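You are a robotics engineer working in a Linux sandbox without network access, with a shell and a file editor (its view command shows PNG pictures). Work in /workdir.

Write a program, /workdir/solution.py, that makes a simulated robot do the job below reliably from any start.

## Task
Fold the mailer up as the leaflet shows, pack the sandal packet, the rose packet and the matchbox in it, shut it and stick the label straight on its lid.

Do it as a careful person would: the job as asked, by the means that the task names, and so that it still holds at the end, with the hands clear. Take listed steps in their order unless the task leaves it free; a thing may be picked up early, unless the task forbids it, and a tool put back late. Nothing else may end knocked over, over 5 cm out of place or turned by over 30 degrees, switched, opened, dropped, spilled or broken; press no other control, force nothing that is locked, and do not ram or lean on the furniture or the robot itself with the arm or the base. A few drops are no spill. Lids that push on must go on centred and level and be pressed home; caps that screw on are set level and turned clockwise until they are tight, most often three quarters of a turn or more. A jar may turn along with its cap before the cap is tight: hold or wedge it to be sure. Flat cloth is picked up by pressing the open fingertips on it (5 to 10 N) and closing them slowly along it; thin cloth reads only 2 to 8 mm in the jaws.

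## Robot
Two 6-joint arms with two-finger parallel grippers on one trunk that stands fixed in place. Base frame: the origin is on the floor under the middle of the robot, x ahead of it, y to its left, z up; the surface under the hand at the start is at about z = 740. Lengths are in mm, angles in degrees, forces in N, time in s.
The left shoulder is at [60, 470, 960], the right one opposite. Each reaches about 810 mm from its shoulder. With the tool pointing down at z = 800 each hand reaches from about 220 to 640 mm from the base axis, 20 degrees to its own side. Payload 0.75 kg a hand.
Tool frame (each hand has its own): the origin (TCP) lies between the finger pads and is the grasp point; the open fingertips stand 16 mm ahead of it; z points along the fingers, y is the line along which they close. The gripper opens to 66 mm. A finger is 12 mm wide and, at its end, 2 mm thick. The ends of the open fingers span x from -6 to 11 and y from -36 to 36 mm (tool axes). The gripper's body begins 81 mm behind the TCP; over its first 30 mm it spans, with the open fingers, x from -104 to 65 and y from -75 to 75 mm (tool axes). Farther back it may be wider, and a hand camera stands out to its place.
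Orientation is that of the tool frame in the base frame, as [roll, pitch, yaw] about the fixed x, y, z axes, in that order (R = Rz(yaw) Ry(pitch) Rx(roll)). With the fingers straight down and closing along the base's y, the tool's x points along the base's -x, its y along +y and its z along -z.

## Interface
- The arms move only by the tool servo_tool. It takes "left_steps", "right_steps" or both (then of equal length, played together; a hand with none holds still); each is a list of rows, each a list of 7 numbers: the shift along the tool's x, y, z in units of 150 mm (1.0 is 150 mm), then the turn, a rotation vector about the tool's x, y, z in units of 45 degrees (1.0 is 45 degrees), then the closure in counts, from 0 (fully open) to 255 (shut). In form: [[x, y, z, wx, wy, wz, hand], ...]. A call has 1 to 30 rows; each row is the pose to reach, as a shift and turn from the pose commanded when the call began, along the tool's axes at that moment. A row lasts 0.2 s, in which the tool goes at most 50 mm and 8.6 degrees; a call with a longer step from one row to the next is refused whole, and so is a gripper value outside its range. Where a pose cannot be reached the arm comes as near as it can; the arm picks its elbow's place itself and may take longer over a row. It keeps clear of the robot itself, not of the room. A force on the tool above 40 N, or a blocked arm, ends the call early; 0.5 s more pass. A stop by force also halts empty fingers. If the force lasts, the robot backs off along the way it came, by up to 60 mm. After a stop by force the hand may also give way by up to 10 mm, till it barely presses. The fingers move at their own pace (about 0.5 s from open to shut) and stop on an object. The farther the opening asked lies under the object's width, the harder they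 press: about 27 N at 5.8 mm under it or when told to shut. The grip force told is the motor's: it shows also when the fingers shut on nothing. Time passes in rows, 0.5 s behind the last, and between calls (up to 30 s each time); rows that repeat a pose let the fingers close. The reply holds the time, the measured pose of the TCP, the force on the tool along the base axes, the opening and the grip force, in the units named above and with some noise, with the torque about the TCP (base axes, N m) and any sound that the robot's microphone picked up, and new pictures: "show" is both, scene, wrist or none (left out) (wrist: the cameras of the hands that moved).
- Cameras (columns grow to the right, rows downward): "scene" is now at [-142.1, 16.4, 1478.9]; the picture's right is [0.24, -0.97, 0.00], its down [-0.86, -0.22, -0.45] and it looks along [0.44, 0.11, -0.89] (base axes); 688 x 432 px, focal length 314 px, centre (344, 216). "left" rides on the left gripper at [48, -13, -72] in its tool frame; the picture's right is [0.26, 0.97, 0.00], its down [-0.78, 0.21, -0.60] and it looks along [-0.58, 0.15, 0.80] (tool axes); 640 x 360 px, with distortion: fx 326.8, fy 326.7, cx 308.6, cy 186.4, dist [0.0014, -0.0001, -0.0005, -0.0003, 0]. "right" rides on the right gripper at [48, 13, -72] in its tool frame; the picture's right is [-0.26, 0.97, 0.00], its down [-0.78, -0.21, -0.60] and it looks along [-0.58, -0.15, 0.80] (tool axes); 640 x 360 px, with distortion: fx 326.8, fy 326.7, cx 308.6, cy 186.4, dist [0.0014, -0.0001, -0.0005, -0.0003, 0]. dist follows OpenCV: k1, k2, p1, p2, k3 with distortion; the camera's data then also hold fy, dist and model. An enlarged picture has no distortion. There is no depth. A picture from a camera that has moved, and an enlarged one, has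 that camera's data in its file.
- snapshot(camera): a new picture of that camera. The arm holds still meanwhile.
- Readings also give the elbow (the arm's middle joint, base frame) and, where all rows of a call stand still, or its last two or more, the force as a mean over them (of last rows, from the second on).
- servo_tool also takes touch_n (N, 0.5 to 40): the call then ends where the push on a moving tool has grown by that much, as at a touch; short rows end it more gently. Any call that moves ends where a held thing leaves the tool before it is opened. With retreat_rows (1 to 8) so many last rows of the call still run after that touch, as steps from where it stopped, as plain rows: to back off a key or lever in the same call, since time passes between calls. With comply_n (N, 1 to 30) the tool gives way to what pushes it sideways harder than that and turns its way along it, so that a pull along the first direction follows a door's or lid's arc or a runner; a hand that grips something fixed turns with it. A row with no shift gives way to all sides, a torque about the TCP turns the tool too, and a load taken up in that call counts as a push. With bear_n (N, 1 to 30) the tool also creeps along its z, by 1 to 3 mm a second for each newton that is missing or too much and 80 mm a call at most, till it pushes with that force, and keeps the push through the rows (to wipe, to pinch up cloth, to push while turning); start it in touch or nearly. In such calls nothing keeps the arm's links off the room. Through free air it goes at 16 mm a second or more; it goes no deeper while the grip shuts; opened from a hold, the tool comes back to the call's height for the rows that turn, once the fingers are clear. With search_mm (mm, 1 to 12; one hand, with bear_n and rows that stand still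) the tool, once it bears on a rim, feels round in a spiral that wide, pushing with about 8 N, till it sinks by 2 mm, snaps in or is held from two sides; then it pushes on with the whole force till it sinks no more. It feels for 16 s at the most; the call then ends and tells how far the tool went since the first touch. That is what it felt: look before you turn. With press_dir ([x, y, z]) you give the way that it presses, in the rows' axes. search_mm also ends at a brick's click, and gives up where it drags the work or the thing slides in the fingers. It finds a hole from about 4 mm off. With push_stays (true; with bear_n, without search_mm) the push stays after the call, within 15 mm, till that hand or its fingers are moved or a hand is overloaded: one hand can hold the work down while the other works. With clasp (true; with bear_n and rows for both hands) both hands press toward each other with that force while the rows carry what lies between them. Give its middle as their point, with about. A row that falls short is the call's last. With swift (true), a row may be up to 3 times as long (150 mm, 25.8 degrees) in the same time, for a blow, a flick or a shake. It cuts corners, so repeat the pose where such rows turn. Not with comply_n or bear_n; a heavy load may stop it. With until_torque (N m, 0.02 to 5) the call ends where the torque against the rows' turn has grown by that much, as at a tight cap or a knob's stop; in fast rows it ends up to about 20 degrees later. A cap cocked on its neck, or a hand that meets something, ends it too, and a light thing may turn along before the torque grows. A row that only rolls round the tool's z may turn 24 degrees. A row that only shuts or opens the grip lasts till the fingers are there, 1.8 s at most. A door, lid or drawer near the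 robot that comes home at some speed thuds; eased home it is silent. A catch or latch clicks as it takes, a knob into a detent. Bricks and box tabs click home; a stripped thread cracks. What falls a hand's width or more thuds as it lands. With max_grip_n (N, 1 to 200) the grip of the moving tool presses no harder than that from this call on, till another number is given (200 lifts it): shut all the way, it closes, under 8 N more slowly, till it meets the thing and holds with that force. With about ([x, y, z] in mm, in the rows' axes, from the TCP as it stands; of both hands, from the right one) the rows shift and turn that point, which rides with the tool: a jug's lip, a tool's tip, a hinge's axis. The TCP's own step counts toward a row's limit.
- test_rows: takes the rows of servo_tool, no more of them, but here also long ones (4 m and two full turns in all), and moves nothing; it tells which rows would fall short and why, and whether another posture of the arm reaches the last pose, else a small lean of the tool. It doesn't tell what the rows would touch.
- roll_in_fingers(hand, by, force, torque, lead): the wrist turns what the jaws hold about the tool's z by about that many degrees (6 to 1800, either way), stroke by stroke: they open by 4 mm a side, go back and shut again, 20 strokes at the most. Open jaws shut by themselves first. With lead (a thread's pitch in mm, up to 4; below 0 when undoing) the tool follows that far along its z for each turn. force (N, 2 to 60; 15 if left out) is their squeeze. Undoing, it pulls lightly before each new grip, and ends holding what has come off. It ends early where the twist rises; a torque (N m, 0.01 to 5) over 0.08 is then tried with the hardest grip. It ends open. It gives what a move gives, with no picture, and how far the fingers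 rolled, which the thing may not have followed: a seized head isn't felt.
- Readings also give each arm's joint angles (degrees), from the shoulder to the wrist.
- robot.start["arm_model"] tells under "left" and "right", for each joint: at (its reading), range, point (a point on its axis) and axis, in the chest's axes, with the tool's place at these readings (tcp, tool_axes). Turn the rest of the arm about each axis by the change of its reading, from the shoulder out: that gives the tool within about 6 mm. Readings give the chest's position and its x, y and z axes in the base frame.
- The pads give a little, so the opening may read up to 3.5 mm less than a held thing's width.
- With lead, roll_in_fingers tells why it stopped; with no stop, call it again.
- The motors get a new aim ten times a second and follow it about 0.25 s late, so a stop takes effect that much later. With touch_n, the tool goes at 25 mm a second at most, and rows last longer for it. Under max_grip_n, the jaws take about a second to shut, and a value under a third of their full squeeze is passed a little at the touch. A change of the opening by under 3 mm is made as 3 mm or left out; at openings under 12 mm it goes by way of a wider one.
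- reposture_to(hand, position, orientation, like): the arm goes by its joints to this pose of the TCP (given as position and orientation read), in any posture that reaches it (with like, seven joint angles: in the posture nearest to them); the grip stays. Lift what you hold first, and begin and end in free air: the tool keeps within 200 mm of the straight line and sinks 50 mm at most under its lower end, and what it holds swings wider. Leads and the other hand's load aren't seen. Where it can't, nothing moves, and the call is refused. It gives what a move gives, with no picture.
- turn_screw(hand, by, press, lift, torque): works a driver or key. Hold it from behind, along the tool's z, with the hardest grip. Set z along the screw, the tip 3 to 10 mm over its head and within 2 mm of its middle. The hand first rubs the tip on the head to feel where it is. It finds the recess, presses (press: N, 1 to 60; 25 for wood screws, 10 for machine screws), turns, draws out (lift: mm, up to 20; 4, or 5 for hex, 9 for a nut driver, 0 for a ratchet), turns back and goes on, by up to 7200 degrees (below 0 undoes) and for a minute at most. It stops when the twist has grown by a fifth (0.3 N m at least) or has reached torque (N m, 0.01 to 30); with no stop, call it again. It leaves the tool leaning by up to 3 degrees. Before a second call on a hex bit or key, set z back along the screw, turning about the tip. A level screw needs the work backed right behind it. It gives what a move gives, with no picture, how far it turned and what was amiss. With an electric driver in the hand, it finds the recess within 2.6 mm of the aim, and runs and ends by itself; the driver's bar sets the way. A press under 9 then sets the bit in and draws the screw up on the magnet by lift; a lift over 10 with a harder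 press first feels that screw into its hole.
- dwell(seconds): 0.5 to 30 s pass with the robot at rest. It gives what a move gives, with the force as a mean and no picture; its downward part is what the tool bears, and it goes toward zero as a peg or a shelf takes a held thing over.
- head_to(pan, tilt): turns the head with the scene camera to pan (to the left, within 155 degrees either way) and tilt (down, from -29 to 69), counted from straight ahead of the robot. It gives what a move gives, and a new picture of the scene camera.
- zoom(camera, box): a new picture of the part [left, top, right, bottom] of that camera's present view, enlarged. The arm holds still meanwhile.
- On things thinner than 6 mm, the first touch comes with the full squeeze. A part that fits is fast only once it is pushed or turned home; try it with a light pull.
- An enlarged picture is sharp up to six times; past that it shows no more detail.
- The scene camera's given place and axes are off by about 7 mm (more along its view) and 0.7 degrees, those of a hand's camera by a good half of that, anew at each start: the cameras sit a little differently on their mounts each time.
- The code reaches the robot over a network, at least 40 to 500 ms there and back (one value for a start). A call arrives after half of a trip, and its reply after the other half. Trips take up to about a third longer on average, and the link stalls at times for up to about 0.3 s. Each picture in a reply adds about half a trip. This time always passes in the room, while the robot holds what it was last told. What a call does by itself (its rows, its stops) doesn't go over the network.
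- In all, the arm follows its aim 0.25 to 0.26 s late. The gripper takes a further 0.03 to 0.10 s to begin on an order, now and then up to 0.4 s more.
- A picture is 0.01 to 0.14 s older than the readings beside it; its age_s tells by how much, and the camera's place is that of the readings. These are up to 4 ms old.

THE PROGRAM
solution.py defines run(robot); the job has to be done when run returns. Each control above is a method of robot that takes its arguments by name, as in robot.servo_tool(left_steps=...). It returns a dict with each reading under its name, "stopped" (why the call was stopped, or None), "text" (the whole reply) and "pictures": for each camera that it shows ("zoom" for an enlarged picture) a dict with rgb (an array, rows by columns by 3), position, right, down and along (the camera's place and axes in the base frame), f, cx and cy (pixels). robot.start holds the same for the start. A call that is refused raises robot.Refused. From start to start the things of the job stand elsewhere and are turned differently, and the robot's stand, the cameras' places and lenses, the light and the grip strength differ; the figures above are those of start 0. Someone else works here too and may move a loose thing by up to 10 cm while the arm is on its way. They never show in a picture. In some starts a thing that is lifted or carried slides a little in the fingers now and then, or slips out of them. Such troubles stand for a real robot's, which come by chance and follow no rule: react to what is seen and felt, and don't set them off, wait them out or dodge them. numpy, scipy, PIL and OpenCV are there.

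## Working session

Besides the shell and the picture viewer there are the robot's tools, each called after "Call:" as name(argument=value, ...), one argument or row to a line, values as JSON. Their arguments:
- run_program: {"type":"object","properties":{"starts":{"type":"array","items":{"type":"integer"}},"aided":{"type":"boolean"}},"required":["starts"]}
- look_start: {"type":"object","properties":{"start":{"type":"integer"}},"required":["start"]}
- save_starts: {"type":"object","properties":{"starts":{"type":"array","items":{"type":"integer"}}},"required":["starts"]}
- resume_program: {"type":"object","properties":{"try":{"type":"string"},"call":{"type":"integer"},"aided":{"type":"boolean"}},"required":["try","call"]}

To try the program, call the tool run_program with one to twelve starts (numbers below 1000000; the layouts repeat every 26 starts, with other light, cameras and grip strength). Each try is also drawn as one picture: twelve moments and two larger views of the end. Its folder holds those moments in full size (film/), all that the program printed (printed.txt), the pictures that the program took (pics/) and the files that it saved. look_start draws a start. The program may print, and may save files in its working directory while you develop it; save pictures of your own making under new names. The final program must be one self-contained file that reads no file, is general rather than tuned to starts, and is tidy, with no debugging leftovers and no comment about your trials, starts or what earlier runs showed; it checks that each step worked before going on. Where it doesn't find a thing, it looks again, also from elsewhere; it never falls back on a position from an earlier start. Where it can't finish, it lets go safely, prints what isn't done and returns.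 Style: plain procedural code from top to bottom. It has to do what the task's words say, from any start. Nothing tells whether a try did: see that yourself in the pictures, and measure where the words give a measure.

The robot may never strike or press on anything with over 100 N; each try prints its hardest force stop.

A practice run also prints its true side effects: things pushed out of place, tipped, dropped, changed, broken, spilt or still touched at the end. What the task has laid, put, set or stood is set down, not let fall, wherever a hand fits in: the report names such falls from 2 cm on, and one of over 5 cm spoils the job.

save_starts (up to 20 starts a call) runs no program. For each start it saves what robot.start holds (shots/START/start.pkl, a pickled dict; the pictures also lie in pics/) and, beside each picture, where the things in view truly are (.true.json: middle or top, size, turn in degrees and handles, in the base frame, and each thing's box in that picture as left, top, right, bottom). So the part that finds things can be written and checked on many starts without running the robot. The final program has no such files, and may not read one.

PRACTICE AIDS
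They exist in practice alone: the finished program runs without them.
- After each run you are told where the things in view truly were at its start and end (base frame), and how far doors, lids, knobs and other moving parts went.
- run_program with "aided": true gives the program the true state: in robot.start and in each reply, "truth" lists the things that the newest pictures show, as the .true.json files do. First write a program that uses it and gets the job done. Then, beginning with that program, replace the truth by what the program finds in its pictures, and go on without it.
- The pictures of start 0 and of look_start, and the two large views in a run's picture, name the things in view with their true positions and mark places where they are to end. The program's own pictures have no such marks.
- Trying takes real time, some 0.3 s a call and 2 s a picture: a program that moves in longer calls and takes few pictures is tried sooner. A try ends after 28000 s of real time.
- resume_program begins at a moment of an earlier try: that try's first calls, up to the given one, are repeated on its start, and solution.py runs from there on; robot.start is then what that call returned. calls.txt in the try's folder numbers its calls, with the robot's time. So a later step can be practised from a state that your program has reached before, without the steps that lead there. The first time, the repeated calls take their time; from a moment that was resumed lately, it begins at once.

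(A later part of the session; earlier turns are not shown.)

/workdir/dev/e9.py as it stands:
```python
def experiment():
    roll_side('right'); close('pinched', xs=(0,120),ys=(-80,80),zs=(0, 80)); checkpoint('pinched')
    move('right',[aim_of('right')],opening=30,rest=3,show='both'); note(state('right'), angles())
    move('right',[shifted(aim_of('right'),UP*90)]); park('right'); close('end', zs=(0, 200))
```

```bash
cd /workdir && grep -l "crease_front_wall" dev/e*.py; for r in runs/0[23][0-9]_start13; do if grep -q "F=1[12]" $r/notes.txt 2>/dev/null; then echo $r; grep -B2 -A3 "F=1[0-9][0-9]" $r/notes.txt | cut -c1-200 | head -12; fi; done
```

```text
dev/e8.py
runs/022_start13
[84] == checkpoint rolled [372, -14, 743] y-95 t2 F=84 B=21 eLF=-1 eRF=0 eRB=1 oL=2 oR=1 tL=1 tR=0 iR=0
[88] r tip [ 37.6 -36.3  21.7] lag [ 2.5  0.6 -2.5] F [  6.4 -11.8   9. ] o3.2
[89] over [373, -12, 741] y-91 t0 F=119 B=21 eLF=-4 eRF=0 eLB=1 oL=1 oR=1 tL=1 tR=0 iL=1
[93] [370, -13, 741] y-92 t0 F=70 B=21 eLF=-1 eRF=0 eLB=1 oL=1 oR=1 tL=1 iL=1 wL=1
[93] == checkpoint walls [370, -13, 741] y-92 t0 F=70 B=21 eLF=-1 eRF=0 eLB=1 oL=1 oR=1 tL=1 iL=1 wL=1
[95] r tip [106.4 -72.1  15.1] lag [-1.4 -1.7 -0.1] F [ 5.5 -4.8  5.2] o0.0 [370, -13, 741] y-92 t0 F=72 B=21 eLF=-1 eRF=7 eLB=1 oL=1 oR=1 tL=1 tR=0 iR=0
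[96] r tip [ 70.6 -26.3  21.1] lag [-2.7 -1.1 -0.4] F [ 6.3 -4.   4.4] o0.0
[97] ear [370, -13, 741] y-92 t0 F=67 B=21 eLF=-1 eRF=123 eLB=1 oL=1 oR=1 tL=1 tR=0 iR=0
[99] r tip [106.1 -30.3 111.2] lag [-1.9 -1.2 -0.9] F [-0.4 -1.1 -5.9] o0.0 [370, -13, 741] y-92 t0 F=67 B=21 eLF=-1 eRF=72 eLB=1 oL=1 oR=1 tL=1 tR=0 iL=1
[102]   !! row 1 (row 1: joint 6 at its end (1 is at the shoulder); short by 10.0 mm and 1.0 degrees)
[102] r tip [105.   74.4 100.7] lag [0. 0. 0.] F [ 2.9 -3.9  2.9] o0.0 [370, -13, 741] y-92 t0 F=67 B=21 eLF=-1 eLB=1 eRB=1 oL=1 oR=1 tL=1 iL=1 wR=1
runs/023_start13
[95] r tip [109.3 -40.5  19.3] lag [-0.8  2.6 -0.3] F [ 7.4 -3.9  3.5] o65.8 [356, -28, 741] y-100 t0 B=65 eLF=0 eRF=5 eLB=0 eRB=61 oL=0 oR=0 tL=0 tR=1 iR=1
[96] r tip [73.5  0.9 19.6] lag [-1.5 -0.8 -0.6] F [ 8.6 -4.7  2.6] o65.6
[97] ears [356, -28, 741] y-100 t0 F=53 B=65 eLF=0 eRF=122 eLB=0 eRB=122 oL=0 oR=0 tL=0 tR=1
[99] == checkpoint ears [356, -28, 741] y-100 t0 F=53 B=65 eLF=0 eRF=72 eLB=0 oL=0 tL=0 tR=1 iL=0 iR=1
[104] pry 50.5 49.0 46.9 7.8 [356, -28, 741] y-100 t0 F=54 B=65 eLF=0 eRF=97 eLB=0 oL=0 oR=0 tL=0 tR=5 iR=28
[106]   !! stopped in row 4 (right hand): the held thing left the tool; the commanded pose is now the measured one
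runs/024_start13
[82] l tip [-33.5 -11.9  27.5] lag [-1.5  1.8 -1.4] F [-4.9 -8.2  3.9] o40.3 [349, -27, 741] y-96 t0 F=131 B=59 eLF=0 eRF=-1 eLB=0 eRB=0 oL=0 oR=1 tL=0 tR=1
[87] == checkpoint walls [349, -27, 741] y-96 t0 F=78 B=59 eLF=0 eRF=-1 eLB=0 oL=0 tL=0 iL=0 lid=0 wL=0
[93] r tip [109.8  36.8  19.2] lag [-1.3  1.  -0.2] F [ 6.1 -6.   3.2] o65.8 [349, -26, 741] y-96 t0 F=78 B=59 eLF=0 eLB=0 eRB=6 oL=0 oR=1 tL=0 tR=1 iR=1
[94] r tip [72.9 -4.3 18.6] lag [-1.6 -0.7  0.4] F [ 7.1 -5.3  2.2] o65.6
--
[96] r tip [107.9 -37.7  19.9] lag [ 0.6 -0.1 -0.9] F [ 5.6 -5.1  3.1] o65.6 [348, -26, 741] y-96 t0 F=78 eLF=0 eRF=-1 eLB=0 eRB=62 oL=0 oR=1 tL=0 tR=1 iR=1
[97] r tip [73.6  0.4 19.2] lag [-1.6 -0.3 -0.2] F [ 7.5 -5.1  3.4] o65.6
[98] ears [348, -26, 741] y-96 t0 F=75 B=65 eLF=0 eRF=127 eLB=0 eRB=124 oL=0 oR=1 tL=0 tR=1
[100] == checkpoint ears [348, -26, 741] y-96 t0 F=75 B=64 eLF=0 eRF=75 eLB=0 eRB=74 oL=0 tL=0 tR=1 iR=1
[105] pry 50.5 48.5 47.7 6.7 [348, -26, 741] y-96 t0 F=75 B=64 eLF=0 eRF=98 eLB=0 oL=0 oR=0 tL=0 tR=6 iR=27
[109] == checkpoint side pried [348, -26, 741] y-95 t0 F=76 B=64 eLF=0 eRF=75 eLB=0 oL=0 oR=0 tL=0 tR=1 iR=11
--
runs/025_start13
[124] r tip [107.9  -4.2  70.9] lag [-1.  -0.8  1.1] F [ 8.7 -4.1  0.2] o35.8 [348, -25, 741] y-95 t0 F=73 B=64 eLF=0 eLB=0 oL=0 oR=88 tL=0 tR=4 iR=16 wR=-1
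[125] r tip [84.  -3.7 69.8] lag [-2.1 -1.3  0.2] F [10.4 -3.4  1.5] o35.8 [348, -25, 741] y-95 t0 F=73 B=64 eLF=0 eRF=123 eLB=0 eRB=113 oL=0 oR=101 tL=0 tR=8 iR=20
[126] r tip [68.6 -3.6 60.4] lag [ 0.4 -1.3 -2.4] F [ 8.6 -4.2  3.6] o36.0 [348, -25, 741] y-95 t0 F=68 eLF=0 eRF=139 eLB=0 eRB=133 oL=0 oR=112 tL=0 tR=14 iR=28
[127] r tip [65.5 -3.6 46.2] lag [ 3.3 -1.3 -4.2] F [-1.9  1.6  6.1] o36.2 [348, -25, 741] y-95 t0 F=66 eLF=0 eRF=136 eLB=0 eRB=131 oL=0 oR=112 tL=0 tR=32 iR=49
[128] r tip [60.1 -2.9 40.6] lag [  8.4  -1.8 -16.5] F [ 4.2 -3.3 22. ] o35.5 [348, -25, 741] y-95 t0 F=70 eLF=0 eRF=149 eLB=0 eRB=146 oL=0 oR=118 tL=0 tR=31 iR=52
[129] r tip [57.  -3.  41.9] lag [ 19.   -1.5 -19.8] F [-12.2   2.7   7.7] o23.4 [348, -26, 741] y-95 t0 F=66 B=66 eLF=0 eRF=147 eLB=0 eRB=145 oL=0 oR=116 tL=0 tR=28 iR=57
[130] r tip [60.9 -2.8 46.7] lag [ 21.4  -1.6 -24.6] F [-14.3   4.3  13.2] o10.1 [348, -26, 741] y-95 t0 F=65 B=64 eLF=0 eRF=144 eLB=0 eRB=146 oL=0 oR=115 tL=0 tR=28 iR=57
[131] r tip [61.3 -3.  47.8] lag [ 21.   -1.4 -25.7] F [-9.   1.3 15.1] o0.0 [348, -26, 741] y-95 t0 F=65 B=63 eLF=0 eRF=144 eLB=0 oL=0 oR=118 tL=0 tR=31 iR=29
[135] end [348, -26, 741] y-95 t0 F=63 B=52 eLF=0 eRF=90 eLB=0 oL=0 tL=0 iL=0 lid=0 wL=-1
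runs/026_start13
[125] r tip [98.8 -1.9 85.1] lag [-0.8 -1.1 -0.1] F [ 8.3 -4.   1.3] o36.0 [348, -25, 741] y-95 t0 F=73 B=64 eLF=0 eRF=88 eLB=0 eRB=88 oL=0 oR=87 tR=6 iR=19
[126] r tip [85.7 -1.6 79. ] lag [-1.7 -1.4 -1. ] F [ 9.6 -3.8  2. ] o35.8 [348, -25, 741] y-95 t0 F=73 B=64 eLF=0 eRF=98 eLB=0 eRB=96 oL=0 oR=93 tR=10 iR=24 wR=-1
[127] r tip [74.6 -1.2 67.5] lag [ 0.3 -1.7 -1.5] F [ 8.8 -3.6  2.8] o36.0 [348, -25, 741] y-95 t0 F=73 B=64 eLF=0 eRF=108 eLB=0 eRB=103 oL=0 oR=96 tR=23 iR=35
[128] r tip [70.6 -1.1 55.2] lag [ 0.4 -1.8 -1.2] F [10.1 -4.9  3.4] o35.8 [348, -25, 741] y-95 t0 F=73 B=64 eLF=0 eRF=108 eLB=0 eRB=104 oL=0 oR=96 tR=27 iR=57
[129] r tip [69.9 -1.1 44.6] lag [ 1.  -1.7 -2.5] F [-1.   0.3  6.2] o36.0 [348, -25, 741] y-95 t0 F=73 B=64 eLF=0 eRF=116 eLB=0 eRB=109 oL=0 oR=98 tR=29 iR=74
[130] r tip [65.4  0.2 40.8] lag [  5.2  -2.9 -10.7] F [ 1.3 -1.1 17.6] o35.5 [348, -25, 741] y-95 t0 F=73 B=64 eLF=0 eRF=117 eLB=0 eRB=109 oL=0 oR=99 tR=25 iR=81
[131] r tip [66.7  0.5 40. ] lag [  7.9  -3.1 -15.9] F [ 3.6 -4.3 24.5] o30.7 [348, -25, 741] y-95 t0 F=72 B=64 eLF=0 eRF=111 eLB=0 eRB=104 oL=0 oR=97 tR=10 iL=0 iR=102
[132] r tip [72.2  0.5 40.1] lag [  7.2  -3.1 -16.1] F [-0.3 -2.8 13.9] o24.2 [348, -25, 741] y-95 t0 F=71 B=65 eLF=0 eRF=99 eLB=0 eRB=97 oL=0 oR=93 tR=3 iR=117 wR=-1
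[133] r tip [76.   0.5 39.9] lag [  6.9  -3.1 -15.9] F [-1.5 -1.8 13.7] o19.5 [348, -25, 741] y-95 t0 F=71 B=65 eLF=0 eRF=91 eLB=0 eRB=91 oL=0 oR=91 tR=12 iR=118 wR=-1
[134] r tip [76.9  0.5 40. ] lag [  6.1  -3.2 -15.9] F [ 5.6 -5.3 13.1] o18.1 [348, -25, 741] y-95 t0 F=71 B=65 eLF=0 eRF=90 eLB=0 eRB=90 oL=0 oR=90 tR=16 iR=116 wR=-1
runs/028_start13
[132] l tip [-107.8  -38.3   21.3] lag [-0.6  0.5 -2.3] F [-5.6 -5.5  2.5] o65.9 [349, -25, 741] y-96 t0 F=73 B=65 eLF=0 eRF=75 eRB=73 oL=0 oR=43 tL=0 tR=0 iL=0
[133] l tip [-73.6   2.   19.3] lag [ 1.6 -2.  -0.3] F [-7.8 -7.   2.8] o65.9
[134] ears [349, -25, 741] y-96 t0 F=78 B=64 eLF=126 eRF=75 eLB=123 eRB=73 oL=0 oR=43 tL=0 tR=0
[137] ears [349, -25, 741] y-96 t0 F=76 B=64 eLF=75 eRF=75 eLB=74 eRB=73 oR=43 tL=0 tR=0 iR=12
[137] == checkpoint left ears [349, -25, 741] y-96 t0 F=76 B=64 eLF=75 eRF=75 eLB=74 eRB=73 oR=43 tL=0 tR=0 iR=12
[142] l tip [-92.9   7.4  58.8] lag [-0.7  0.2 -2.2] F [-7.2 -6.3  2.6] o57.0 [349, -25, 741] y-96 t0 F=76 B=64 eLF=75 eLB=74 oL=0 tL=0 iL=0 lid=0 tuck=0 wL=0
runs/033_start13
[95] l tip [-106.9  -39.1   20.8] lag [-1.5  1.4 -1.8] F [-5.6 -6.4  3.1] o65.9 [353, -28, 741] y-99 t0 F=69 B=67 eLF=-1 eRF=-1 eRB=0 oL=0 oR=1 tL=0 tR=1 iL=0
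[96] l tip [-73.9   0.4  19.5] lag [ 2.  -0.4 -0.5] F [-7.  -6.7  2.9] o65.9
[97] ears [353, -28, 741] y-99 t0 F=74 B=67 eLF=139 eRF=-1 eLB=111 eRB=0 oL=0 oR=1 tL=0 iL=0
[99] == checkpoint ears [353, -28, 741] y-99 t0 F=71 B=67 eLF=82 eRF=-1 eLB=65 eRB=0 oR=1 tL=0 tR=1 iL=0
[104] pry 50.5 50.6 48.5 6.6 [353, -28, 741] y-99 t0 F=71 B=67 eLF=111 eRF=-1 eRB=0 oL=0 oR=1 tL=10 tR=1 iL=22
[108] == checkpoint side pried [353, -28, 741] y-99 t0 F=69 B=67 eLF=82 eRF=-1 eRB=0 oL=0 oR=1 tL=1 tR=1 iL=8
[111] l tip [-140.2  -27.2   30.5] lag [-1.5  0.6 -2.4] F [-0.6 -0.7 -7.1] o65.9
[112] side [353, -28, 741] y-99 t0 F=69 B=67 eLF=82 eRF=-1 eRB=0 oL=8 oR=1 tL=7 tR=1 iL=16
--
[116] side [353, -28, 741] y-99 t0 F=69 B=62 eLF=82 eRF=-1 eLB=77 eRB=0 oL=67 oR=1 tL=2 iL=10
[117] l tip [-53.4 -27.   54.1] lag [-0.3  0.4 -2. ] F [-6.6 -3.5  3.4] o65.9
[118] side [353, -28, 741] y-99 t0 F=69 B=62 eLF=100 eRF=-1 eLB=97 eRB=0 oL=94 oR=1 tL=1 iL=10
```

```bash
cd /workdir && cat dev/last.sh dev/tile.py dev/load.py dev/mk.py; ls runs/067_start13 runs/067_start13/film; sed -n 85,102p runs/067_start13/calls.txt | cut -c1-200
```

```text
#!/bin/bash
# last.sh [cols scale n kind] : print notes of the last run, tile its pictures into view/a.png
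cd /workdir; R=$(ls -d runs/* | tail -1); cut -c1-220 $R/notes.txt | sed -E "${F:-}"
Z=$(ls $R/pics/*_${4:-zoom}.png 2>/dev/null | tail -${3:-12}); [ -n "$Z" ] && python3 dev/tile.py view/a.png ${1:-3} ${2:-0.7} $Z
import sys, cv2, numpy as np
# tile.py out cols scale files...
out,cols,sc=sys.argv[1],int(sys.argv[2]),float(sys.argv[3])
ims=[]
for f in sys.argv[4:]:
    im=cv2.imread(f); im=cv2.resize(im,None,fx=sc,fy=sc,interpolation=cv2.INTER_AREA if sc<1 else cv2.INTER_CUBIC)
    cv2.putText(im,f.split('/')[-1][:-4],(4,14),0,.5,(0,255,255),1); ims.append(im)
H=max(i.shape[0] for i in ims);W=max(i.shape[1] for i in ims)
ims=[cv2.copyMakeBorder(i,0,H-i.shape[0],0,W-i.shape[1],0) for i in ims]
while len(ims)%cols: ims.append(ims[0]*0)
cv2.imwrite(out,np.vstack([np.hstack(ims[i:i+cols]) for i in range(0,len(ims),cols)]))
import glob,pickle,sys
for f in sorted(glob.glob('/workdir/src/*.py')): exec(open(f).read())
np.set_printoptions(precision=2,suppress=True,linewidth=200)
def note(*a): print(*a)
def loadlog(run):
    d=pickle.load(open(f'/workdir/runs/{run}/log.pkl','rb')); S.update(d['S']); return d['log']
def loadpic(run,name):
    import json
    f=f'/workdir/runs/{run}/pics/{name}'; c=json.load(open(f+'.json')); c['rgb']=cv2.imread(f+'.png')[:,:,::-1].copy(); return camera_of(c)
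def jac(h,q):
    p,R=forward(h,q); J=np.zeros((6,6))
    for j in range(6):
        d=np.zeros(6); d[j]=.01; p2,R2=forward(h,q+d); J[:3,j]=(p2-p)/1000/np.radians(.01); J[3:,j]=turn_of(R2@R.T)/.01
    return J
exec(open('/workdir/dev/common.py').read())
def zooms(run):
    "yield (log entry, camera with corrected pose, truth dict)"
    log=loadlog(run); E=[e for e in log if e['name']=='zoom']; F=sorted(glob.glob(f'/workdir/runs/{run}/pics/*_zoom.png'),key=lambda f:int(f.split('/')[-1].split('_')[0]))[-len(E):]
    for e,f in zip(E,F):
        c=dict(loadpic(run,f.split('/')[-1][:-4]),p=S['scene']['p'],R=S['scene']['R']); yield e,c,{t['name']:t for t in e['reply'].get('truth',[])}
def true_angles(T): return {n:T['mailer '+l]['now'] for n,l in LONG.items() if 'mailer '+l in T}
import sys,pickle
# mk.py run call : make a checkpoint from the log (state after that call)
run,n=sys.argv[1],int(sys.argv[2])
d=pickle.load(open(f'/workdir/runs/{run}/log.pkl','rb')); S=d['S']; L={e['n']:e for e in d['log']}
S['calls']=n
if n+1 in L:
    for k in ('command','aim','push','grip','heading','box'):
        if k in L[n+1]: S[k]=L[n+1][k]
pickle.dump(S,open(f'/workdir/runs/{run}/ck_{n}.pkl','wb'))
runs/067_start13:
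calls.txt
ck_34.pkl
ck_47.pkl
ck_69.pkl
film
film.png
log.pkl
notes.txt
pics
printed.txt
solution.py

runs/067_start13/film:
00_0s.png
01_19s.png
02_47s.png
03_83s.png
04_102s.png
05_126s.png
06_152s.png
07_183s.png
08_217s.png
09_279s.png
10_330s.png
11_358s.png
85 217.1 s servo_tool
86 218.9 s servo_tool
87 220.3 s servo_tool
88 223.7 s servo_tool
89 227.7 s servo_tool
90 231.3 s servo_tool
91 233.1 s servo_tool
92 235.3 s servo_tool
93 236.7 s servo_tool
94 239.3 s servo_tool
95 247.8 s dwell
96 251.4 s servo_tool
97 253.3 s servo_tool
98 254.7 s servo_tool
99 258.3 s servo_tool
100 261.9 s servo_tool
101 262.0 s zoom
102 265.8 s servo_tool
```

```bash
cd /workdir && cat dev/e8.py; grep -n "press_floor" dev/dry.py dev/e1[0-2].py dev/e9.py| head -20; grep -n "press_floor" runs/024_start13/solution.py runs/023_start13/solution.py; sed -n 1,14p runs/024_start13/notes.txt | cut -c1-200
```

```text
def experiment():
    S['angles'].update(front=16)
    drag('left',vec(350,-15,-90)); park('left'); close('dragged'); follow_truth(); note(S['box']); checkpoint('placed')
    pry('left',(-35,-99),(0,-1,0),48,(1,0,0),20); follow_truth()
    pry('left',(-35,-99),(0,-1,0),48,(1,0,0),28,start=8,force=9,hold=3); follow_truth(); note(S['box']); checkpoint('front pried')
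    swing('left',shifted(aim_of('left'),way(-60,0,40)))
    press_floor('right', 45, 22, (0.7, 0, 1), 36, 14)
    raise_front_wall(); let_go('right'); follow_truth(); checkpoint('grasped')
    crease_back_wall(); close('down', zs=(0, 200)); follow_truth(); checkpoint('rolled')
    S['angles'].update(front=80,back=75); S['watch']=['lid','tuck','left wing','right wing']
    press_floor('right', 45, -5, (0.7, -0.1, 1), 24, 14)
    crease_front_wall(); let_go('right'); park('right'); follow_truth(); checkpoint('walls')
    press_floor('left', -50, 0, (-0.7, -0.05, 1), 30, 14)
    fold_ears('right'); checkpoint('ears')
    pry('right',(185,-22),(1,0,0),47,(0,-1,0),28,force=8,hold=3); checkpoint('side pried')
    raise_side('right'); checkpoint('side up')
    roll_side('right'); park('right'); close('end', zs=(0, 200)); 
dev/e12.py:3:    press_floor('right', 40, -5, (0.55, -0.1, 1), 24, 14)
runs/024_start13/solution.py:651:def press_floor(hand, x, y, towards, opening, force):
runs/024_start13/solution.py:664:    p, R = press_floor(hand, 0, 0, out * 0.3 + UP, 64, 5)
runs/024_start13/solution.py:901:    press_floor('right', 45, 16, (0.7, 0.03, 1), 24, 14)
runs/024_start13/solution.py:904:    press_floor('left', -50, 0, (-0.7, -0.05, 1), 30, 14)
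runs/023_start13/solution.py:646:def press_floor(hand, x, y, towards, opening, force):
runs/023_start13/solution.py:659:    p, R = press_floor(hand, 0, 0, out * 0.3 + UP, 64, 5)
runs/023_start13/solution.py:900:    press_floor('right', 45, 22, (0.7, 0, 1), 36, 14)
runs/023_start13/solution.py:904:    press_floor('right', 45, -5, (0.7, -0.1, 1), 24, 14)
runs/023_start13/solution.py:906:    press_floor('left', -50, 0, (-0.7, -0.05, 1), 30, 14)
[82] l tip [-33.5 -11.9  27.5] lag [-1.5  1.8 -1.4] F [-4.9 -8.2  3.9] o40.3 [349, -27, 741] y-96 t0 F=131 B=59 eLF=0 eRF=-1 eLB=0 eRB=0 oL=0 oR=1 tL=0 tR=1
[87] == checkpoint walls [349, -27, 741] y-96 t0 F=78 B=59 eLF=0 eRF=-1 eLB=0 oL=0 tL=0 iL=0 lid=0 wL=0
[93] r tip [109.8  36.8  19.2] lag [-1.3  1.  -0.2] F [ 6.1 -6.   3.2] o65.8 [349, -26, 741] y-96 t0 F=78 B=59 eLF=0 eLB=0 eRB=6 oL=0 oR=1 tL=0 tR=1 iR=1
[94] r tip [72.9 -4.3 18.6] lag [-1.6 -0.7  0.4] F [ 7.1 -5.3  2.2] o65.6
[95] ear [348, -26, 741] y-96 t0 F=78 B=66 eLF=0 eRF=-1 eLB=0 eRB=122 oL=0 oR=1 tL=0 tR=1
[96] r tip [107.9 -37.7  19.9] lag [ 0.6 -0.1 -0.9] F [ 5.6 -5.1  3.1] o65.6 [348, -26, 741] y-96 t0 F=78 eLF=0 eRF=-1 eLB=0 eRB=62 oL=0 oR=1 tL=0 tR=1 iR=1
[97] r tip [73.6  0.4 19.2] lag [-1.6 -0.3 -0.2] F [ 7.5 -5.1  3.4] o65.6
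[98] ears [348, -26, 741] y-96 t0 F=75 B=65 eLF=0 eRF=127 eLB=0 eRB=124 oL=0 oR=1 tL=0 tR=1
[100] == checkpoint ears [348, -26, 741] y-96 t0 F=75 B=64 eLF=0 eRF=75 eLB=0 eRB=74 oL=0 tL=0 tR=1 iR=1
[105] pry 50.5 48.5 47.7 6.7 [348, -26, 741] y-96 t0 F=75 B=64 eLF=0 eRF=98 eLB=0 oL=0 oR=0 tL=0 tR=6 iR=27
[109] == checkpoint side pried [348, -26, 741] y-95 t0 F=76 B=64 eLF=0 eRF=75 eLB=0 oL=0 oR=0 tL=0 tR=1 iR=11
[112] r tip [141.  -24.7  30.7] lag [ 0.8 -1.7 -2.6] F [ 0.3 -0.7 -4. ] o65.9
[113] side [348, -25, 741] y-95 t0 F=76 B=64 eLF=0 eRF=75 eLB=0 oL=0 oR=7 tL=0 tR=6 iR=20
[114] r tip [113.9 -25.7  60. ] lag [ 0.8 -0.8 -2. ] F [ 1.5  0.5 -6.8] o65.9
```

```bash
cd /workdir && for r in 024 038 039 044 045 046 056 060 061; do echo "== $r"; sed -n '/^RESUME=/,$p' runs/${r}_start13/solution.py | cut -c1-230; done
```

```text
== 024
RESUME='/workdir/runs/023_start13/ck_77.pkl'
def experiment():
    S['angles'].update(front=80,back=63); S['watch']=['lid','tuck','left wing','right wing']
    press_floor('right', 45, 16, (0.7, 0.03, 1), 24, 14)
    crease_front_wall(); let_go('right'); park('right'); follow_truth(); checkpoint('walls')
    swing('left',shifted(aim_of('left'),way(0,40,30)))
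    press_floor('left', -50, 0, (-0.7, -0.05, 1), 30, 14)
    fold_ears('right'); checkpoint('ears')
    pry('right',(185,-22),(1,0,0),47,(0,-1,0),28,force=8,hold=3); follow_truth(); checkpoint('side pried')
    raise_side('right'); follow_truth(); checkpoint('side up')
    roll_side('right'); park('right'); close('end', zs=(0, 200)); 
== 038
RESUME='/workdir/runs/024_start13/ck_87.pkl'
def experiment():
    S['angles'].update(front=76,back=66); S['watch']=['lid','tuck','left wing','right wing']
    press_floor('right', 120, -8, (0.15, -0.05, 1), 60, 12)
    fold_ear('left','back'); fold_ear('left','front'); park('left'); close('ears'); let_go('right'); park('right'); close('ears'); follow_truth(); checkpoint('left ears')
    press_floor('left', -120, -8, (-0.15, -0.05, 1), 60, 12)
    fold_ear('right','back'); fold_ear('right','front'); close('ears'); checkpoint('ears')
== 039
RESUME='/workdir/runs/038_start13/ck_124.pkl'
def experiment():
    S['angles'].update({'front':72,'back':60,'left front ear':85,'left back ear':88}); S['watch']=['lid','tuck','left wing','right wing']
    let_go('left')
    press_floor('left', -28, -2, (-0.45, -0.05, 1), 40, 14)
    pry('right',(185,-22),(1,0,0),47,(0,-1,0),28,force=8,hold=3); checkpoint('side pried')
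    raise_side('right'); park('right'); let_go('left'); close('up', zs=(0,200)); follow_truth(); checkpoint('side up')
    stand_walls('left'); close('held', zs=(0, 200)); follow_truth(); checkpoint('held')
    roll_side('right'); checkpoint('rolled')
    note(click_side('right')); checkpoint('clicked')
== 044
RESUME='/workdir/runs/039_start13/ck_154.pkl'
def experiment():
    S['watch']=['lid','tuck','left wing','right wing','right inner']
    S['angles'].update({'right outer':52,'right top':5,'right inner':10})
    park('left'); pinch_front_wall('right'); note(state('right')); close('pinched', zs=(0,200)); follow_truth(); checkpoint('pinched')
    stand_walls('left'); close('held', zs=(0, 200))
    move('right',[aim_of('right')],step=4,rest=1)
    move('right',[aim_of('right')],opening=24,rest=2,max_grip_n=200)
    move('right',[shifted(aim_of('right'),way(0,-15,80))],show='both')
    close('free', zs=(0,200)); wait(10); close('free', zs=(0,200)); follow_truth(); checkpoint('held')
== 045
RESUME='/workdir/runs/044_start13/ck_173.pkl'
def experiment():
    S['watch']=['lid','tuck','left wing','right wing']
    move('right',[shifted(aim_of('right'),way(70,-10,40))])
    ok=roll_side('right'); checkpoint('rolled')
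    if not ok and 'DRY' not in globals(): note(click_side('right')); return
    move('right',[side_grasp('right',16)],opening=20,rest=2,max_grip_n=15)
    leave_ears('left')
    move('right',[side_grasp('right',16)],opening=0,rest=5,max_grip_n=15)
    park('left'); close('one side',zs=(0,200)); follow_truth(); checkpoint('one side')
    pry('left',(-185,-22),(-1,0,0),47,(0,-1,0),28,force=8,hold=3); checkpoint('side pried')
    raise_side('left'); checkpoint('side up')
    ok=roll_side('left'); checkpoint('rolled')
    if not ok: note(click_side('left'))
    for h in HANDS:
        move(h,[aim_of(h)],opening=24,rest=2,max_grip_n=200)
    for h in HANDS: move(h,[shifted(aim_of(h),way(0,-10,70))])
    park(*HANDS); close('two sides',zs=(0,200)); follow_truth(); checkpoint('two sides')
== 046
RESUME='/workdir/runs/045_start13/ck_221.pkl'
def experiment():
    S['watch']=['lid','tuck','left wing','right wing']; S['angles'].update(front=88,back=88)
    close('goods',xs=(-100,330),ys=(-110,280))
    P={n:true_good(n) for n in GOODS} if 'DRY' not in globals() else dict(zip(GOODS,(vec(479,-261,126),vec(578,-277,-85),vec(311,-288,-100))))
    for n in GOODS:
        if n=='matchbox': spread_packets()
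        pack(n,P[n]); close(n); note(goods_in_box())
    move('right',[shifted(aim_of('right'),way(200,-10,20))],step=30); park('right'); close('packed',zs=(0,200)); follow_truth(); note(goods_in_box()); checkpoint('packed')
== 056
RESUME='/workdir/runs/053_start13/ck_314.pkl'
def experiment():
    S['watch']=['lid','left wing','right wing']; S['angles'].update({'right wing':90})
    withdraw('left',30,90); park('left'); close('wings',zs=(0,200)); S['angles']['lid']=-3; follow_truth(); checkpoint('wings')
    crease_tuck('right'); park('right'); S['angles'].update(lid=-5,tuck=62); close('creased',zs=(0,200)); follow_truth(); checkpoint('creased')
    S['watch']=[]
    lower_lid(); close('shut'); park(*HANDS); close('shut',zs=(0,200)); follow_truth(); checkpoint('shut')
== 060
RESUME='/workdir/runs/056_start13/ck_319.pkl'
def experiment():
    S['watch']=['lid','left wing','right wing']
    turn_tuck(); take_corner(); S['watch']=[]; park('right'); checkpoint('corner')
    lower_lid(); close('shut'); park(*HANDS); close('shut',zs=(0,200)); follow_truth(); checkpoint('shut')
== 061
RESUME='/workdir/runs/060_start13/ck_365.pkl'
def experiment():
    R = leaning((-0.3, 0, 1), (1, 0, 0), (0, 1, 0))
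    def pose(z): return tip_at(at(0, -36, z + 1.5), R)
    swing('left', pose(120), 0)
    move('left', [pose(70)], rest=1)
    for z in (58, 54, 50):
        move('left', [(*pose(z), -UP*1.5)], step=3, rest=1); note(state('left')); close('lid', zs=(0, 200))
    for force in (4, 8, 12, 16):
        move('left', [(*pose(49), -UP * force)], step=3, rest=1)
        note(state("left")); close('lid', zs=(0, 200))
        if clicked(): break
    wait(3); let_go('left'); park('left'); close('shut'); wait(20); close('shut'); follow_truth(); checkpoint('shut')
    note({k:v for k,v in truth().items() if k in ('label','mailer lid','mailer tuck flap','mailer') or 'place' in k})
    note(list(truth()))
```

```bash
cd /workdir && cat src/45_room.py src/40_pack.py; cat runs/067_start1/notes.txt runs/067_start6/notes.txt | cut -c1-160
```

```text
# ---------------------------------------------------------------- setting out the work

# Balls (x, y, z, radius) that the hands sweep on either side of the blank while they fold it.
HAND_ROOM = [(223, -81, 84, 14), (258, -38, 88, 22), (237, -32, 60, 20), (223, -29, 40, 14), (206, -25, 14, 9),
             (223, 40, 83, 14), (150, -80, 30, 18), (150, 82, 30, 18), (150, 30, 30, 18), (163, 184, 63, 22)]


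def work_room(pose, things):
    """How far the things keep from the blank at that pose and from the hands that fold it."""
    balls = np.array([(s * x, y, z, r) for s in (1, -1) for x, y, z, r in HAND_ROOM] + [(x, y, 0, 0) for x, y, _ in FLAT])
    return (things.query(place(pose, balls[:, :3]), distance_upper_bound=80)[0] - balls[:, 3]).min()


def choose_work_pose():
    """A pose for the mailer in which both arms reach all of it, clear of the clutter."""
    things, best = cKDTree(S["clutter"]), vec(352, -12, -90)
    poses = [vec(x, y, yaw) for x in (349, 352, 358) for y in range(-44, 37, 4) for yaw in (-93, -90, -87)]
    return max(poses, key=lambda pose: min(15, work_room(pose, things)) - np.linalg.norm((pose - best) * (2, 1, 4)) / 20)


def poses_along(route):
    return np.vstack([np.linspace(a, b, 2 + int(np.linalg.norm((b - a) * (1, 1, 4)) / 12)) for a, b in zip(route, route[1:])])


def plan_route():
    """Poses through which the flat blank can slide to its work pose without touching the clutter or the robot."""
    start, goal = S["box"], S["work"]
    things = cKDTree(np.vstack([S["clutter"], [(185, y, TABLE) for y in range(-300, 300, 8)]]))
    turns = sorted((goal[:2] + (x, y) for x in range(-30, 46, 15) for y in range(-75, 46, 15)), key=lambda p: np.linalg.norm(p - goal[:2]))
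    routes = [[start, goal]] + [[start, vec(*p, start[2]), vec(*p, goal[2]), goal] for p in turns]

    def spare(route):
        gaps = np.array([things.query(place(pose, RIM_POINTS), distance_upper_bound=30)[0].min() for pose in poses_along(route)])
        steps = np.arange(len(gaps))
        return min(0, (gaps - np.minimum(14, np.minimum(gaps[0] + steps, gaps[-1] + steps[::-1]) - 4)).min())

    return routes[0] if spare(routes[0]) == 0 else max(routes, key=spare)


def gap(things, name, pose):
    return min(30, things.query(block_points(pose, GOODS[name]), distance_upper_bound=30)[0].min())


def free_of_work(name, pose, margin):
    """Whether a good at that pose is out of the way of the mailer's route and of the hands that fold it."""
    return gap(S["swept"], name, pose) > margin and work_room(S["work"], cKDTree(block_points(pose, GOODS[name]))) > margin


def free_spots(name):
    """Poses on the table where a good is out of the way and can be picked up again for packing."""
    things, corner = obstacles(name), vec(600, -290)
    poses = [vec(x, y, yaw) for x in range(280, 611, 15) for y in range(-380, -90, 15) for yaw in (0, -30, -60, -90, 30)]
    for pose in sorted(poses, key=lambda pose: np.linalg.norm(pose[:2] - corner) + abs(pose[2] + 60) / 4):
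        if (gap(things, name, pose) > 22 and free_of_work(name, pose, 18)
                and any(can_hold(name, pose, hold, things) for hold in packing_holds(name))):
            yield pose


def pressing_axes(hand, points):
    """Axes for a closed hand that presses at all these points, as upright as the arm's reach allows; or None."""
    inward = unit((shoulder(hand) - points[0]) * (1, 1, 0))
    for lean in np.arange(0.15, 0.95, 0.05):
        R = tool_axes(-UP - inward * lean, np.cross(UP, inward) * (1 if lean < 0.45 else -1))
        if all(reachable(hand, *tip_at(p + UP * z, R)) for p in points for z in (0, 60)):
            return R
    return None


def slide(tracks, force):
    """Press with closed fingertips and take them along tracks of points, one track for each hand."""
    axes = {hand: pressing_axes(hand, track) for hand, track in tracks.items()}
    if any(R is None for R in axes.values()):
        raise Failed("a thing lies out of reach")
    stops = {hand: [tip_at(p + UP * corner_drop(axes[hand]), axes[hand]) for p in track] for hand, track in tracks.items()}
    for hand in tracks:
        swing(hand, shifted(stops[hand][0], UP * 55), 0, max_grip_n=200)
    play({hand: rows_through(hand, [shifted(stops[hand][0], UP * 8)], rest=2) for hand in tracks})
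    play({hand: rows_through(hand, [stops[hand][0], (*stops[hand][0], -UP * force)], 4, rest=1) for hand in tracks})
    play({hand: [(joints_for(hand, *b), SHUT, (unit(b[0] - a[0] + 1e-6) * 0.4 - UP) * force) for a, b in zip(path, path[1:])]
          for hand, path in stops.items()})
    play({hand: [(S["aim"][hand], SHUT, S["push"][hand])] * 2 + rows_through(hand, [path[-1], shifted(path[-1], UP * 8)], 4)
          for hand, path in stops.items()})
    play({hand: rows_through(hand, [shifted(path[-1], UP * 55)]) for hand, path in stops.items()})


def draw_out(name):
    """Slide a good that cannot be picked up where it lies to where it can. Tells whether there was a way."""
    pose, things, mailer = S["goods"][name], obstacles(name, mailer=False), cKDTree(mailer_points())
    everything, top = obstacles(name), (0, 0, GOODS[name][2])
    for length, bearing in itertools.product((30, 50, 75, 100, 130), range(-240, -59, 15)):
        poses = np.linspace(pose, pose + vec(cos(bearing), sin(bearing), 0) * length, 3 + length // 8)
        if (all(gap(tree, name, p) >= min(8, gap(tree, name, pose) - 2) for tree in (things, mailer) for p in poses)
                and all(any(can_hold(name, p, hold, everything) for hold in ALL_HOLDS[::3]) for p in poses[-2:])):
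            note("draw out", name, pose, poses[-1])
            slide({"right": [place(p, top) for p in poses]}, 3)
            S["goods"][name] = poses[-1]
            return True
    return False


def put_aside(name):
    """Move a good to a free spot, or at least to where it can be picked up. Tells whether there was a way."""
    things = obstacles(name)
    holds = list(itertools.islice(holds_for(name, S["goods"][name], ALL_HOLDS), 10))
    moves = ((spot + (0, 0, half), hold) for spot in free_spots(name) for hold in holds for half in (0, 180)
             if can_hold(name, spot + (0, 0, half), hold, things))
    spot, hold = next(moves, (None, None)) if holds else (None, None)
    note("aside", name, S["goods"][name], hold, spot)
    if hold is None and (holds or not draw_out(name)):
        return False
    if hold is not None and pick(name, hold):
        swing("right", good_grasp(spot, hold, 32))
        if still_holds(name):
            set_down(name, spot, hold, GOODS[name][0] + 10)
    find_goods([name])
    return True


def goods_in_the_way():
    return [name for name, pose in S["goods"].items() if not free_of_work(name, pose, 8)]


def clear_the_way():
    """Move one good that is in the way; if none of them can be moved yet, one of the others."""
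    names = sorted(S["goods"], key=lambda name: (name not in goods_in_the_way(), S["goods"][name][0] < 480, S["goods"][name][1]))
    if not any(put_aside(name) for name in names):
        raise Failed("the goods that lie in the way cannot be moved")


def slide_blank(goal):
    """Slide the flat blank to a pose with both hands."""
    start = S["box"]
    poses = np.linspace(start, goal, 4 + int(np.linalg.norm((goal - start) * (1, 1, 1.5)) / 8))
    half = (start + goal) / 2
    middle = np.clip(rz(half[2]).T @ (vec(345, 0, 0) - half * (1, 1, 0)), (-60, -20, 0), (60, 30, 0))
    slide({hand: [place(pose, middle + rz(half[2]).T @ vec(0, 70 * SIDE[hand], CARD)) for pose in poses] for hand in HANDS}, 4)
    S["box"] = goal
    look()
    note("slid", start, goal, S["box"] - goal)


def off_work_pose():
    return np.linalg.norm((S["box"] - S["work"]) * (1, 1, 3))


def set_out():
    """Clear the goods off the blank and out of its way, and slide it to where both hands can work on it."""
    S["work"] = choose_work_pose()
    for _ in range(5):
        route = plan_route()
        note("route", *route, work_room(S["work"], cKDTree(S["clutter"])))
        S["swept"] = cKDTree(np.vstack([place(pose, FLAT) for pose in poses_along(route)]))
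        until(lambda: not goods_in_the_way(), clear_the_way, "the goods could not be cleared away", 8)
        if off_work_pose() < 12:
            return
        for a, b in zip(route, route[1:]):
            parts = 1 + int(abs(b[2] - a[2]) / 40)
            for pose in np.linspace(a, b, parts + 1)[1:]:
                if np.linalg.norm((pose - S["box"]) * (1, 1, 3)) > 8:
                    slide_blank(pose)
        find_goods(GOODS)
    raise Failed("the blank could not be brought to the work pose")


# ---------------------------------------------------------------- the goods

BERTHS = {"sandal packet": -36, "rose packet": 36, "matchbox": 0}
GENTLE = 9
ALL_HOLDS = sorted(((flip, lean, sideways) for flip in (0, 1) for lean in range(-40, 41, 5) for sideways in (0, -8, 8, -14, 14)),
                   key=lambda hold: abs(hold[1]) + 3 * abs(hold[2]))


def good_grasp(pose, hold, height=0.0):
    """TCP pose that holds a good across its width. hold is (half turns, lean along it, lean across it)."""
    flip, lean, sideways = hold
    R = rz(pose[2] + 180 * flip) @ ry(sideways) @ rx(lean) @ tool_axes(-UP, vec(1, 0, 0))
    return tip_at(place(pose, (0, 0, height + 8 + 10 * abs(sin(sideways)))), R)


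def packing_holds(name):
    """The holds with which a good can be set into its berth: leaning away from the upright lid."""
    goal = vec(*place(S["work"], (BERTHS[name] - 4, 8, 0))[:2], S["work"][2])
    return [(flip, lean, 0) for lean in (15, 20, 25, 10) for flip in (0, 1) if reachable("right", *good_grasp(goal, (0, lean, 0)))]


def can_hold(name, pose, hold, things):
    return (all(reachable("right", *good_grasp(pose, hold, z)) for z in (0, 60))
            and room_for("right", joints_for("right", *good_grasp(pose, hold)), GOODS[name][0] + 14, things) > 2)


def holds_for(name, pose, holds):
    things = obstacles(name)
    return (hold for hold in holds if can_hold(name, pose, hold, things))


def pick(name, hold):
    """Lift a good, if the hand's camera still shows it in its place. Tells whether it is in the hand."""
    pose, (width, _, height) = S["goods"][name], GOODS[name]
    swing("right", good_grasp(pose, hold, 60), width + 16, max_grip_n=200)
    move("right", [good_grasp(pose, hold, height + 4)], step=12, rest=2, show="wrist")
    seen = find_thing(hand_view("right"), name, CARD / 2, pose, 0.45)
    note("  hover", name, S["share"], None if seen is None else seen - pose)
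    if seen is not None and np.linalg.norm(seen - pose) < 9:
        move("right", [good_grasp(pose, hold)], step=8, rest=2)
        move("right", [good_grasp(pose, hold)], opening=0, rest=6, max_grip_n=GENTLE)
        note(name, state("right"), S["reply"]["right_grasp_force"])
        S["carrying"] = name
        move("right", [good_grasp(pose, hold, 6), good_grasp(pose, hold, 30)], step=10)
    return still_holds(name)


def still_holds(name):
    if abs(opening_of("right") - GOODS[name][0]) > 6 or S["reply"]["right_grasp_force"] < 2:
        S["carrying"] = None
    return S["carrying"] == name


def set_down(name, pose, hold, opening, aside=0.0):
    """Lower the held good till it stands, open, and lift the hand."""
    move("right", [good_grasp(pose, hold, 12)], step=10)
    move("right", [good_grasp(pose, hold, 1), (*good_grasp(pose, hold, 0), -UP)], step=4, rest=2)
    note(name, state("right"))
    S["carrying"], S["goods"][name] = None, pose
    move("right", [shifted(good_grasp(pose, hold, 1), aside)], opening=opening, rest=2, max_grip_n=200)
    move("right", [shifted(good_grasp(pose, hold, z), aside) for z in (20, 64)], step=12)


def find_goods(names):
    park(*HANDS)
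    for name in names:
        S["goods"][name] = find_on_table(name, S["goods"].get(name))


def berth(x, y=4):
    return vec(*at(x, y, 0)[:2], S["box"][2])


def spread_packets():
    """Part the two packets with the backs of the fingers, to make room between them."""
    hold = (0, 15, 0)
    swing("right", good_grasp(berth(0), hold, 64), 10, rest=1, max_grip_n=200)
    move("right", [good_grasp(berth(0), hold, CARD)], step=10, rest=1)
    play({"right": [(S["aim"]["right"], counts(o), np.zeros(3)) for o in (20, 26, 32, 38, 42, 42, 42, 34, 34)]})
    move("right", [good_grasp(berth(0), hold, 64)], step=12)


def is_packed(name):
    """Whether the good's colour shows inside the tray."""
    inside = place(S["box"], [(x, y, GOODS[name][2]) for x in range(-76, 77, 3) for y in range(-46, 47, 3)])
    cam = scene_view(inside)
    area = np.nansum(sample(likeness(cam["rgb"], name), project(cam, inside))) * 9
    note("  packed?", name, area / GOODS[name][0] / GOODS[name][1], goods_in_box())
    return area > 0.45 * GOODS[name][0] * GOODS[name][1]


def pack(name):
    """Carry a good over the tray's right side into its berth."""
    find_goods([name])
    hold = next(holds_for(name, S["goods"][name], packing_holds(name)), None)
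    if hold is None:
        put_aside(name)
    elif pick(name, hold):
        inside, goal = (0, *hold[1:]), berth(BERTHS[name])
        swing("right", good_grasp(berth(150, -10), inside, 60))
        if still_holds(name):
            move("right", [good_grasp(goal, inside, 60)], step=25, rest=1)
        if still_holds(name):
            set_down(name, goal, inside, GOODS[name][0] + 5, way(-np.sign(BERTHS[name]) * 1.5, 0, 0))
    look()
    if is_packed(name):
        S["packed"].append(name)
        del S["goods"][name]
[24] calibrated [6, 6] 0.33 [354.2  -4.6 -78.6] {'left': array([ 1.2,  0. , -0. , -2.1,  0.2,  4. ]), 'right': array([ 0.5,  0.2, -0.1, -1. , -1.6, -2. ])}
[25] look [0.96] [354.3  -4.5 -78.6] 
[27] label [1.0] [488.1 287.9  90.5] err [1.1 1.9 0.5]
[29] sandal packet [1.0] [ 306.8 -262.    -8.2] err [ 4.8  1.  -0.2]
[31] rose packet [1.0] [ 580.6 -242.7  127.2] err [3.6 3.3 0.2]
[33] matchbox [1.0] [ 416.6 -232.6   70.5] err [4.6 1.4 0.5]
[34] == checkpoint seen [351, -5, 741] y-79 t0 iL=0
[34] route [354.3  -4.5 -78.6] [352. -12. -90.] 55.45
[34] aside sandal packet [ 306.8 -262.    -8.2] (0, 0, 0) [ 490. -290.  120.]
[36]   hover sandal packet [0.72] [ 0.4 -1.8  1.1]
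[38] sandal packet r tip [241.8 -99.7   8.4] lag [ 1.   2.1 -0.4] F [-1.5  3.6  5.2] o36.9 8.2
[42] sandal packet r tip [304.7  75.2   8. ] lag [ 1.8  1.1 -0. ] F [-0.5 -1.1  6.7] o36.9
[46] sandal packet [1.0] [ 489.7 -286.4  119.8] err [ 4.7  2.6 -0.2]
[56] look [0.96] [351.7 -11.3 -83. ] 
[56] slid [354.3  -4.5 -78.6] [352. -12. -90.] [-0.3  0.7  7. ]
[57] sandal packet [1.0] [ 489.7 -286.4  -60.2] err [ 4.7  2.6 -0.2]
[58] rose packet [1.0] [ 580.6 -242.7  -52.8] err [3.6 3.3 0.2]
[59] matchbox [1.0] [ 416.5 -232.6 -109.5] err [4.5 1.4 0.5]
[59] route [351.7 -11.3 -83. ] [352. -12. -90.] 55.45
[69] look [0.95] [350.6 -13.  -85.4] 
[69] slid [351.7 -11.3 -83. ] [352. -12. -90.] [-1.4 -1.   4.6]
[70] sandal packet [1.0] [ 489.7 -286.3  -60.3] err [ 4.7  2.7 -0.3]
[71] rose packet [1.0] [ 580.6 -242.7  -52.7] err [3.6 3.3 0.3]
[72] matchbox [1.0] [ 416.6 -232.6 -109.6] err [4.6 1.4 0.4]
[72] route [350.6 -13.  -85.4] [352. -12. -90.] 55.45
[82] look [0.95] [351.  -12.7 -85.6] 
[82] slid [350.6 -13.  -85.4] [352. -12. -90.] [-1.  -0.7  4.4]
[83] sandal packet [1.0] [ 489.7 -286.3  -60.3] err [ 4.7  2.7 -0.3]
[84] rose packet [1.0] [ 580.6 -242.7  -52.8] err [3.6 3.3 0.2]
[85] matchbox [1.0] [ 416.6 -232.6 -109.5] err [4.6 1.4 0.5]
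[85] route [351.  -12.7 -85.6] [352. -12. -90.] 55.45
[95] look [0.96] [351.8 -12.4 -85.9] 
[95] slid [351.  -12.7 -85.6] [352. -12. -90.] [-0.2 -0.4  4.1]
[96] sandal packet [1.0] [ 489.7 -286.4  -60.2] err [ 4.7  2.6 -0.2]
[97] rose packet [1.0] [ 580.6 -242.8  -52.8] err [3.6 3.2 0.2]
[98] matchbox [1.0] [ 416.6 -232.6 -109.5] err [4.6 1.4 0.5]
[98] route [351.8 -12.4 -85.9] [352. -12. -90.] 55.45
[108] look [0.95] [352.2 -11.9 -86.1] 
[108] slid [351.8 -12.4 -85.9] [352. -12. -90.] [0.2 0.1 3.9]
[109] sandal packet [1.0] [ 489.7 -286.4  -60.3] err [ 4.7  2.6 -0.3]
[110] rose packet [1.0] [ 580.6 -242.7  -52.7] err [3.6 3.3 0.3]
[111] matchbox [1.0] [ 416.6 -232.6 -109.5] err [4.6 1.4 0.5]
[112] end [348, -13, 741] y-86 t0 iL=0 iR=0
[113] FAILED the blank could not be brought to the work pose
[24] calibrated [6, 6] 0.56 [387.4  90.1  20.3] {'left': array([ 2.3, -0.5,  0.4, -5.4, -0.9,  2.5]), 'right': array([-0.3, -0.3,  0.6,  1.1, -2.4,  1.9])}
[25] look [0.82, 0.82] [387.4  90.1  20.2] 
[27] label [1.0] [454.3 284.7  94.5] err [3.3 0.7 0.5]
[29] sandal packet [1.0] [500.4 -79.2  -2.9] err [6.4 1.8 0.1]
[31] rose packet [1.0] [ 580.2 -187.3   77.1] err [6.2 2.7 1.1]
[33] matchbox [0.76] [575.3  12.5  52.5] err [5.3 2.5 3.5]
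[34] == checkpoint seen [382, 90, 741] y20 t0 lid=0 tuck=0
[34] route [387.4  90.1  20.2] [382.  -87.   20.2] [382. -87. -90.] [352. -12. -90.] 28.84
[34] aside rose packet [ 580.2 -187.3 -102.9] (1, -5, 0) [ 610. -260.  -60.]
[36]   hover rose packet [0.82] [ 0.4 -1.7 -0. ]
[38] rose packet r tip [  82.4 -325.     3. ] lag [ 2.3 -1.9  5. ] F [-14.9  -3.6   2.2] o37.0 7.9
[42] rose packet r tip [  85.6 -403.3    3.2] lag [ 1.9 -2.1  4.8] F [-15.7   0.    4.6] o37.0
[46] rose packet [1.0] [ 610.5 -254.6  -60.6] err [6.5 3.4 0.4]
[46] aside sandal packet [500.4 -79.2  -2.9] (0, 5, 0) [ 385. -380.  180.]
[48]   hover sandal packet [0.8] [ 0.  -1.8  1.1]
[50] sandal packet r tip [  44.2 -196.     4.3] lag [ 2.9 -1.9  3.7] F [-16.4  -5.9   2.3] o37.0 8.2
[54] sandal packet r tip [-165.5 -438.1    6.5] lag [ 0.6 -2.   1.4] F [2.1 0.4 3. ] o37.0
[58] sandal packet [0.98] [ 387.4 -375.4  180.3] err [8.4 1.6 0.3]
[58] aside matchbox [ 575.3   12.5 -127.5] None None
[58] draw out matchbox [ 575.3   12.5 -127.5] [ 510.4  -25.  -127.5]
[66] matchbox [0.83] [ 514.6  -26.5 -127.1] err [5.6 1.5 3.9]
[66] aside matchbox [ 514.6  -26.5 -127.1] None None
[66] aside rose packet [ 610.5 -254.6  -60.6] (1, -5, 0) [ 610. -260.  -60.]
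[68]   hover rose packet [0.82] [-0.2 -1.5  0.8]
[70] rose packet r tip [  87.3 -395.8    1.7] lag [ 2.5 -4.7  6.3] F [-2.5 -0.5  2.3] o37.0 7.8
[74] rose packet r tip [  86.4 -403.4    4. ] lag [ 1.3 -1.9  4. ] F [3.6 0.6 2.7] o37.0
[78] rose packet [1.0] [ 609.1 -256.1  -60.6] err [7.1 2.9 0.4]
[78] aside matchbox [ 514.6  -26.5 -127.1] None None
[78] aside rose packet [ 609.1 -256.1  -60.6] (1, -5, 0) [ 610. -260.  -60.]
[80]   hover rose packet [0.95] [-2.  -2.6  0.3]
[82] rose packet r tip [  86.2 -397.7    2.6] lag [ 1.8 -3.6  5.5] F [-4.1 -0.9  2.5] o37.0 8.4
[86] rose packet r tip [  85.7 -403.3    2.8] lag [ 2.  -2.1  5.2] F [-5.4 -0.4  4. ] o37.0
[90] rose packet [1.0] [ 607.4 -257.   -60.8] err [6.4 3.  0.2]
[90] aside matchbox [ 514.6  -26.5 -127.1] None None
[90] aside rose packet [ 607.4 -257.   -60.8] (1, -5, 0) [ 610. -260.  -60.]
[92]   hover rose packet [0.93] [-1.8 -2.6  0.4]
[94] rose packet r tip [  83.6 -398.9    0.2] lag [ 2.5 -2.7  7.8] F [-5.2 -0.4  1.7] o37.0 8.4
[98] rose packet r tip [  85.1 -402.6    1.4] lag [ 2.4 -2.7  6.6] F [-8.7 -0.1  2.1] o37.0
[102] rose packet [1.0] [ 607.5 -256.   -60.8] err [6.5 3.  0.2]
[102] aside matchbox [ 514.6  -26.5 -127.1] None None
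[102] aside rose packet [ 607.5 -256.   -60.8] (1, -5, 0) [ 610. -260.  -60.]
[104]   hover rose packet [0.83] [-0.2 -1.5  0.8]
[106] rose packet r tip [  85.  -396.3    1.1] lag [ 1.6 -4.4  6.9] F [-1.7 -0.2  1.8] o37.0 7.9
[110] rose packet r tip [  85.6 -402.8    1.9] lag [ 2.  -2.5  6.1] F [-7.5 -1.4  2.2] o37.0
[114] rose packet [1.0] [ 607.5 -256.5  -60.4] err [ 6.5  3.5 -0.4]
[114] aside matchbox [ 514.6  -26.5 -127.1] None None
[114] aside rose packet [ 607.5 -256.5  -60.4] (1, -5, 0) [ 610. -260.  -60.]
[116]   hover rose packet [0.95] [-1.8 -2.4  0.3]
[118] rose packet r tip [  84.9 -398.3    2.2] lag [ 1.6 -2.8  5.8] F [-8.6 -0.8  3.6] o37.0 7.5
[122] rose packet r tip [  89.1 -402.9    1.9] lag [-1.4 -2.5  6.1] F [12.4  1.3  5.9] o37.0
[126] rose packet [1.0] [ 610.8 -255.1  -60.3] err [ 6.8  2.9 -0.3]
[127] end [382, 90, 741] y20 t0 lid=0 tuck=0
[128] FAILED the goods could not be cleared away
```

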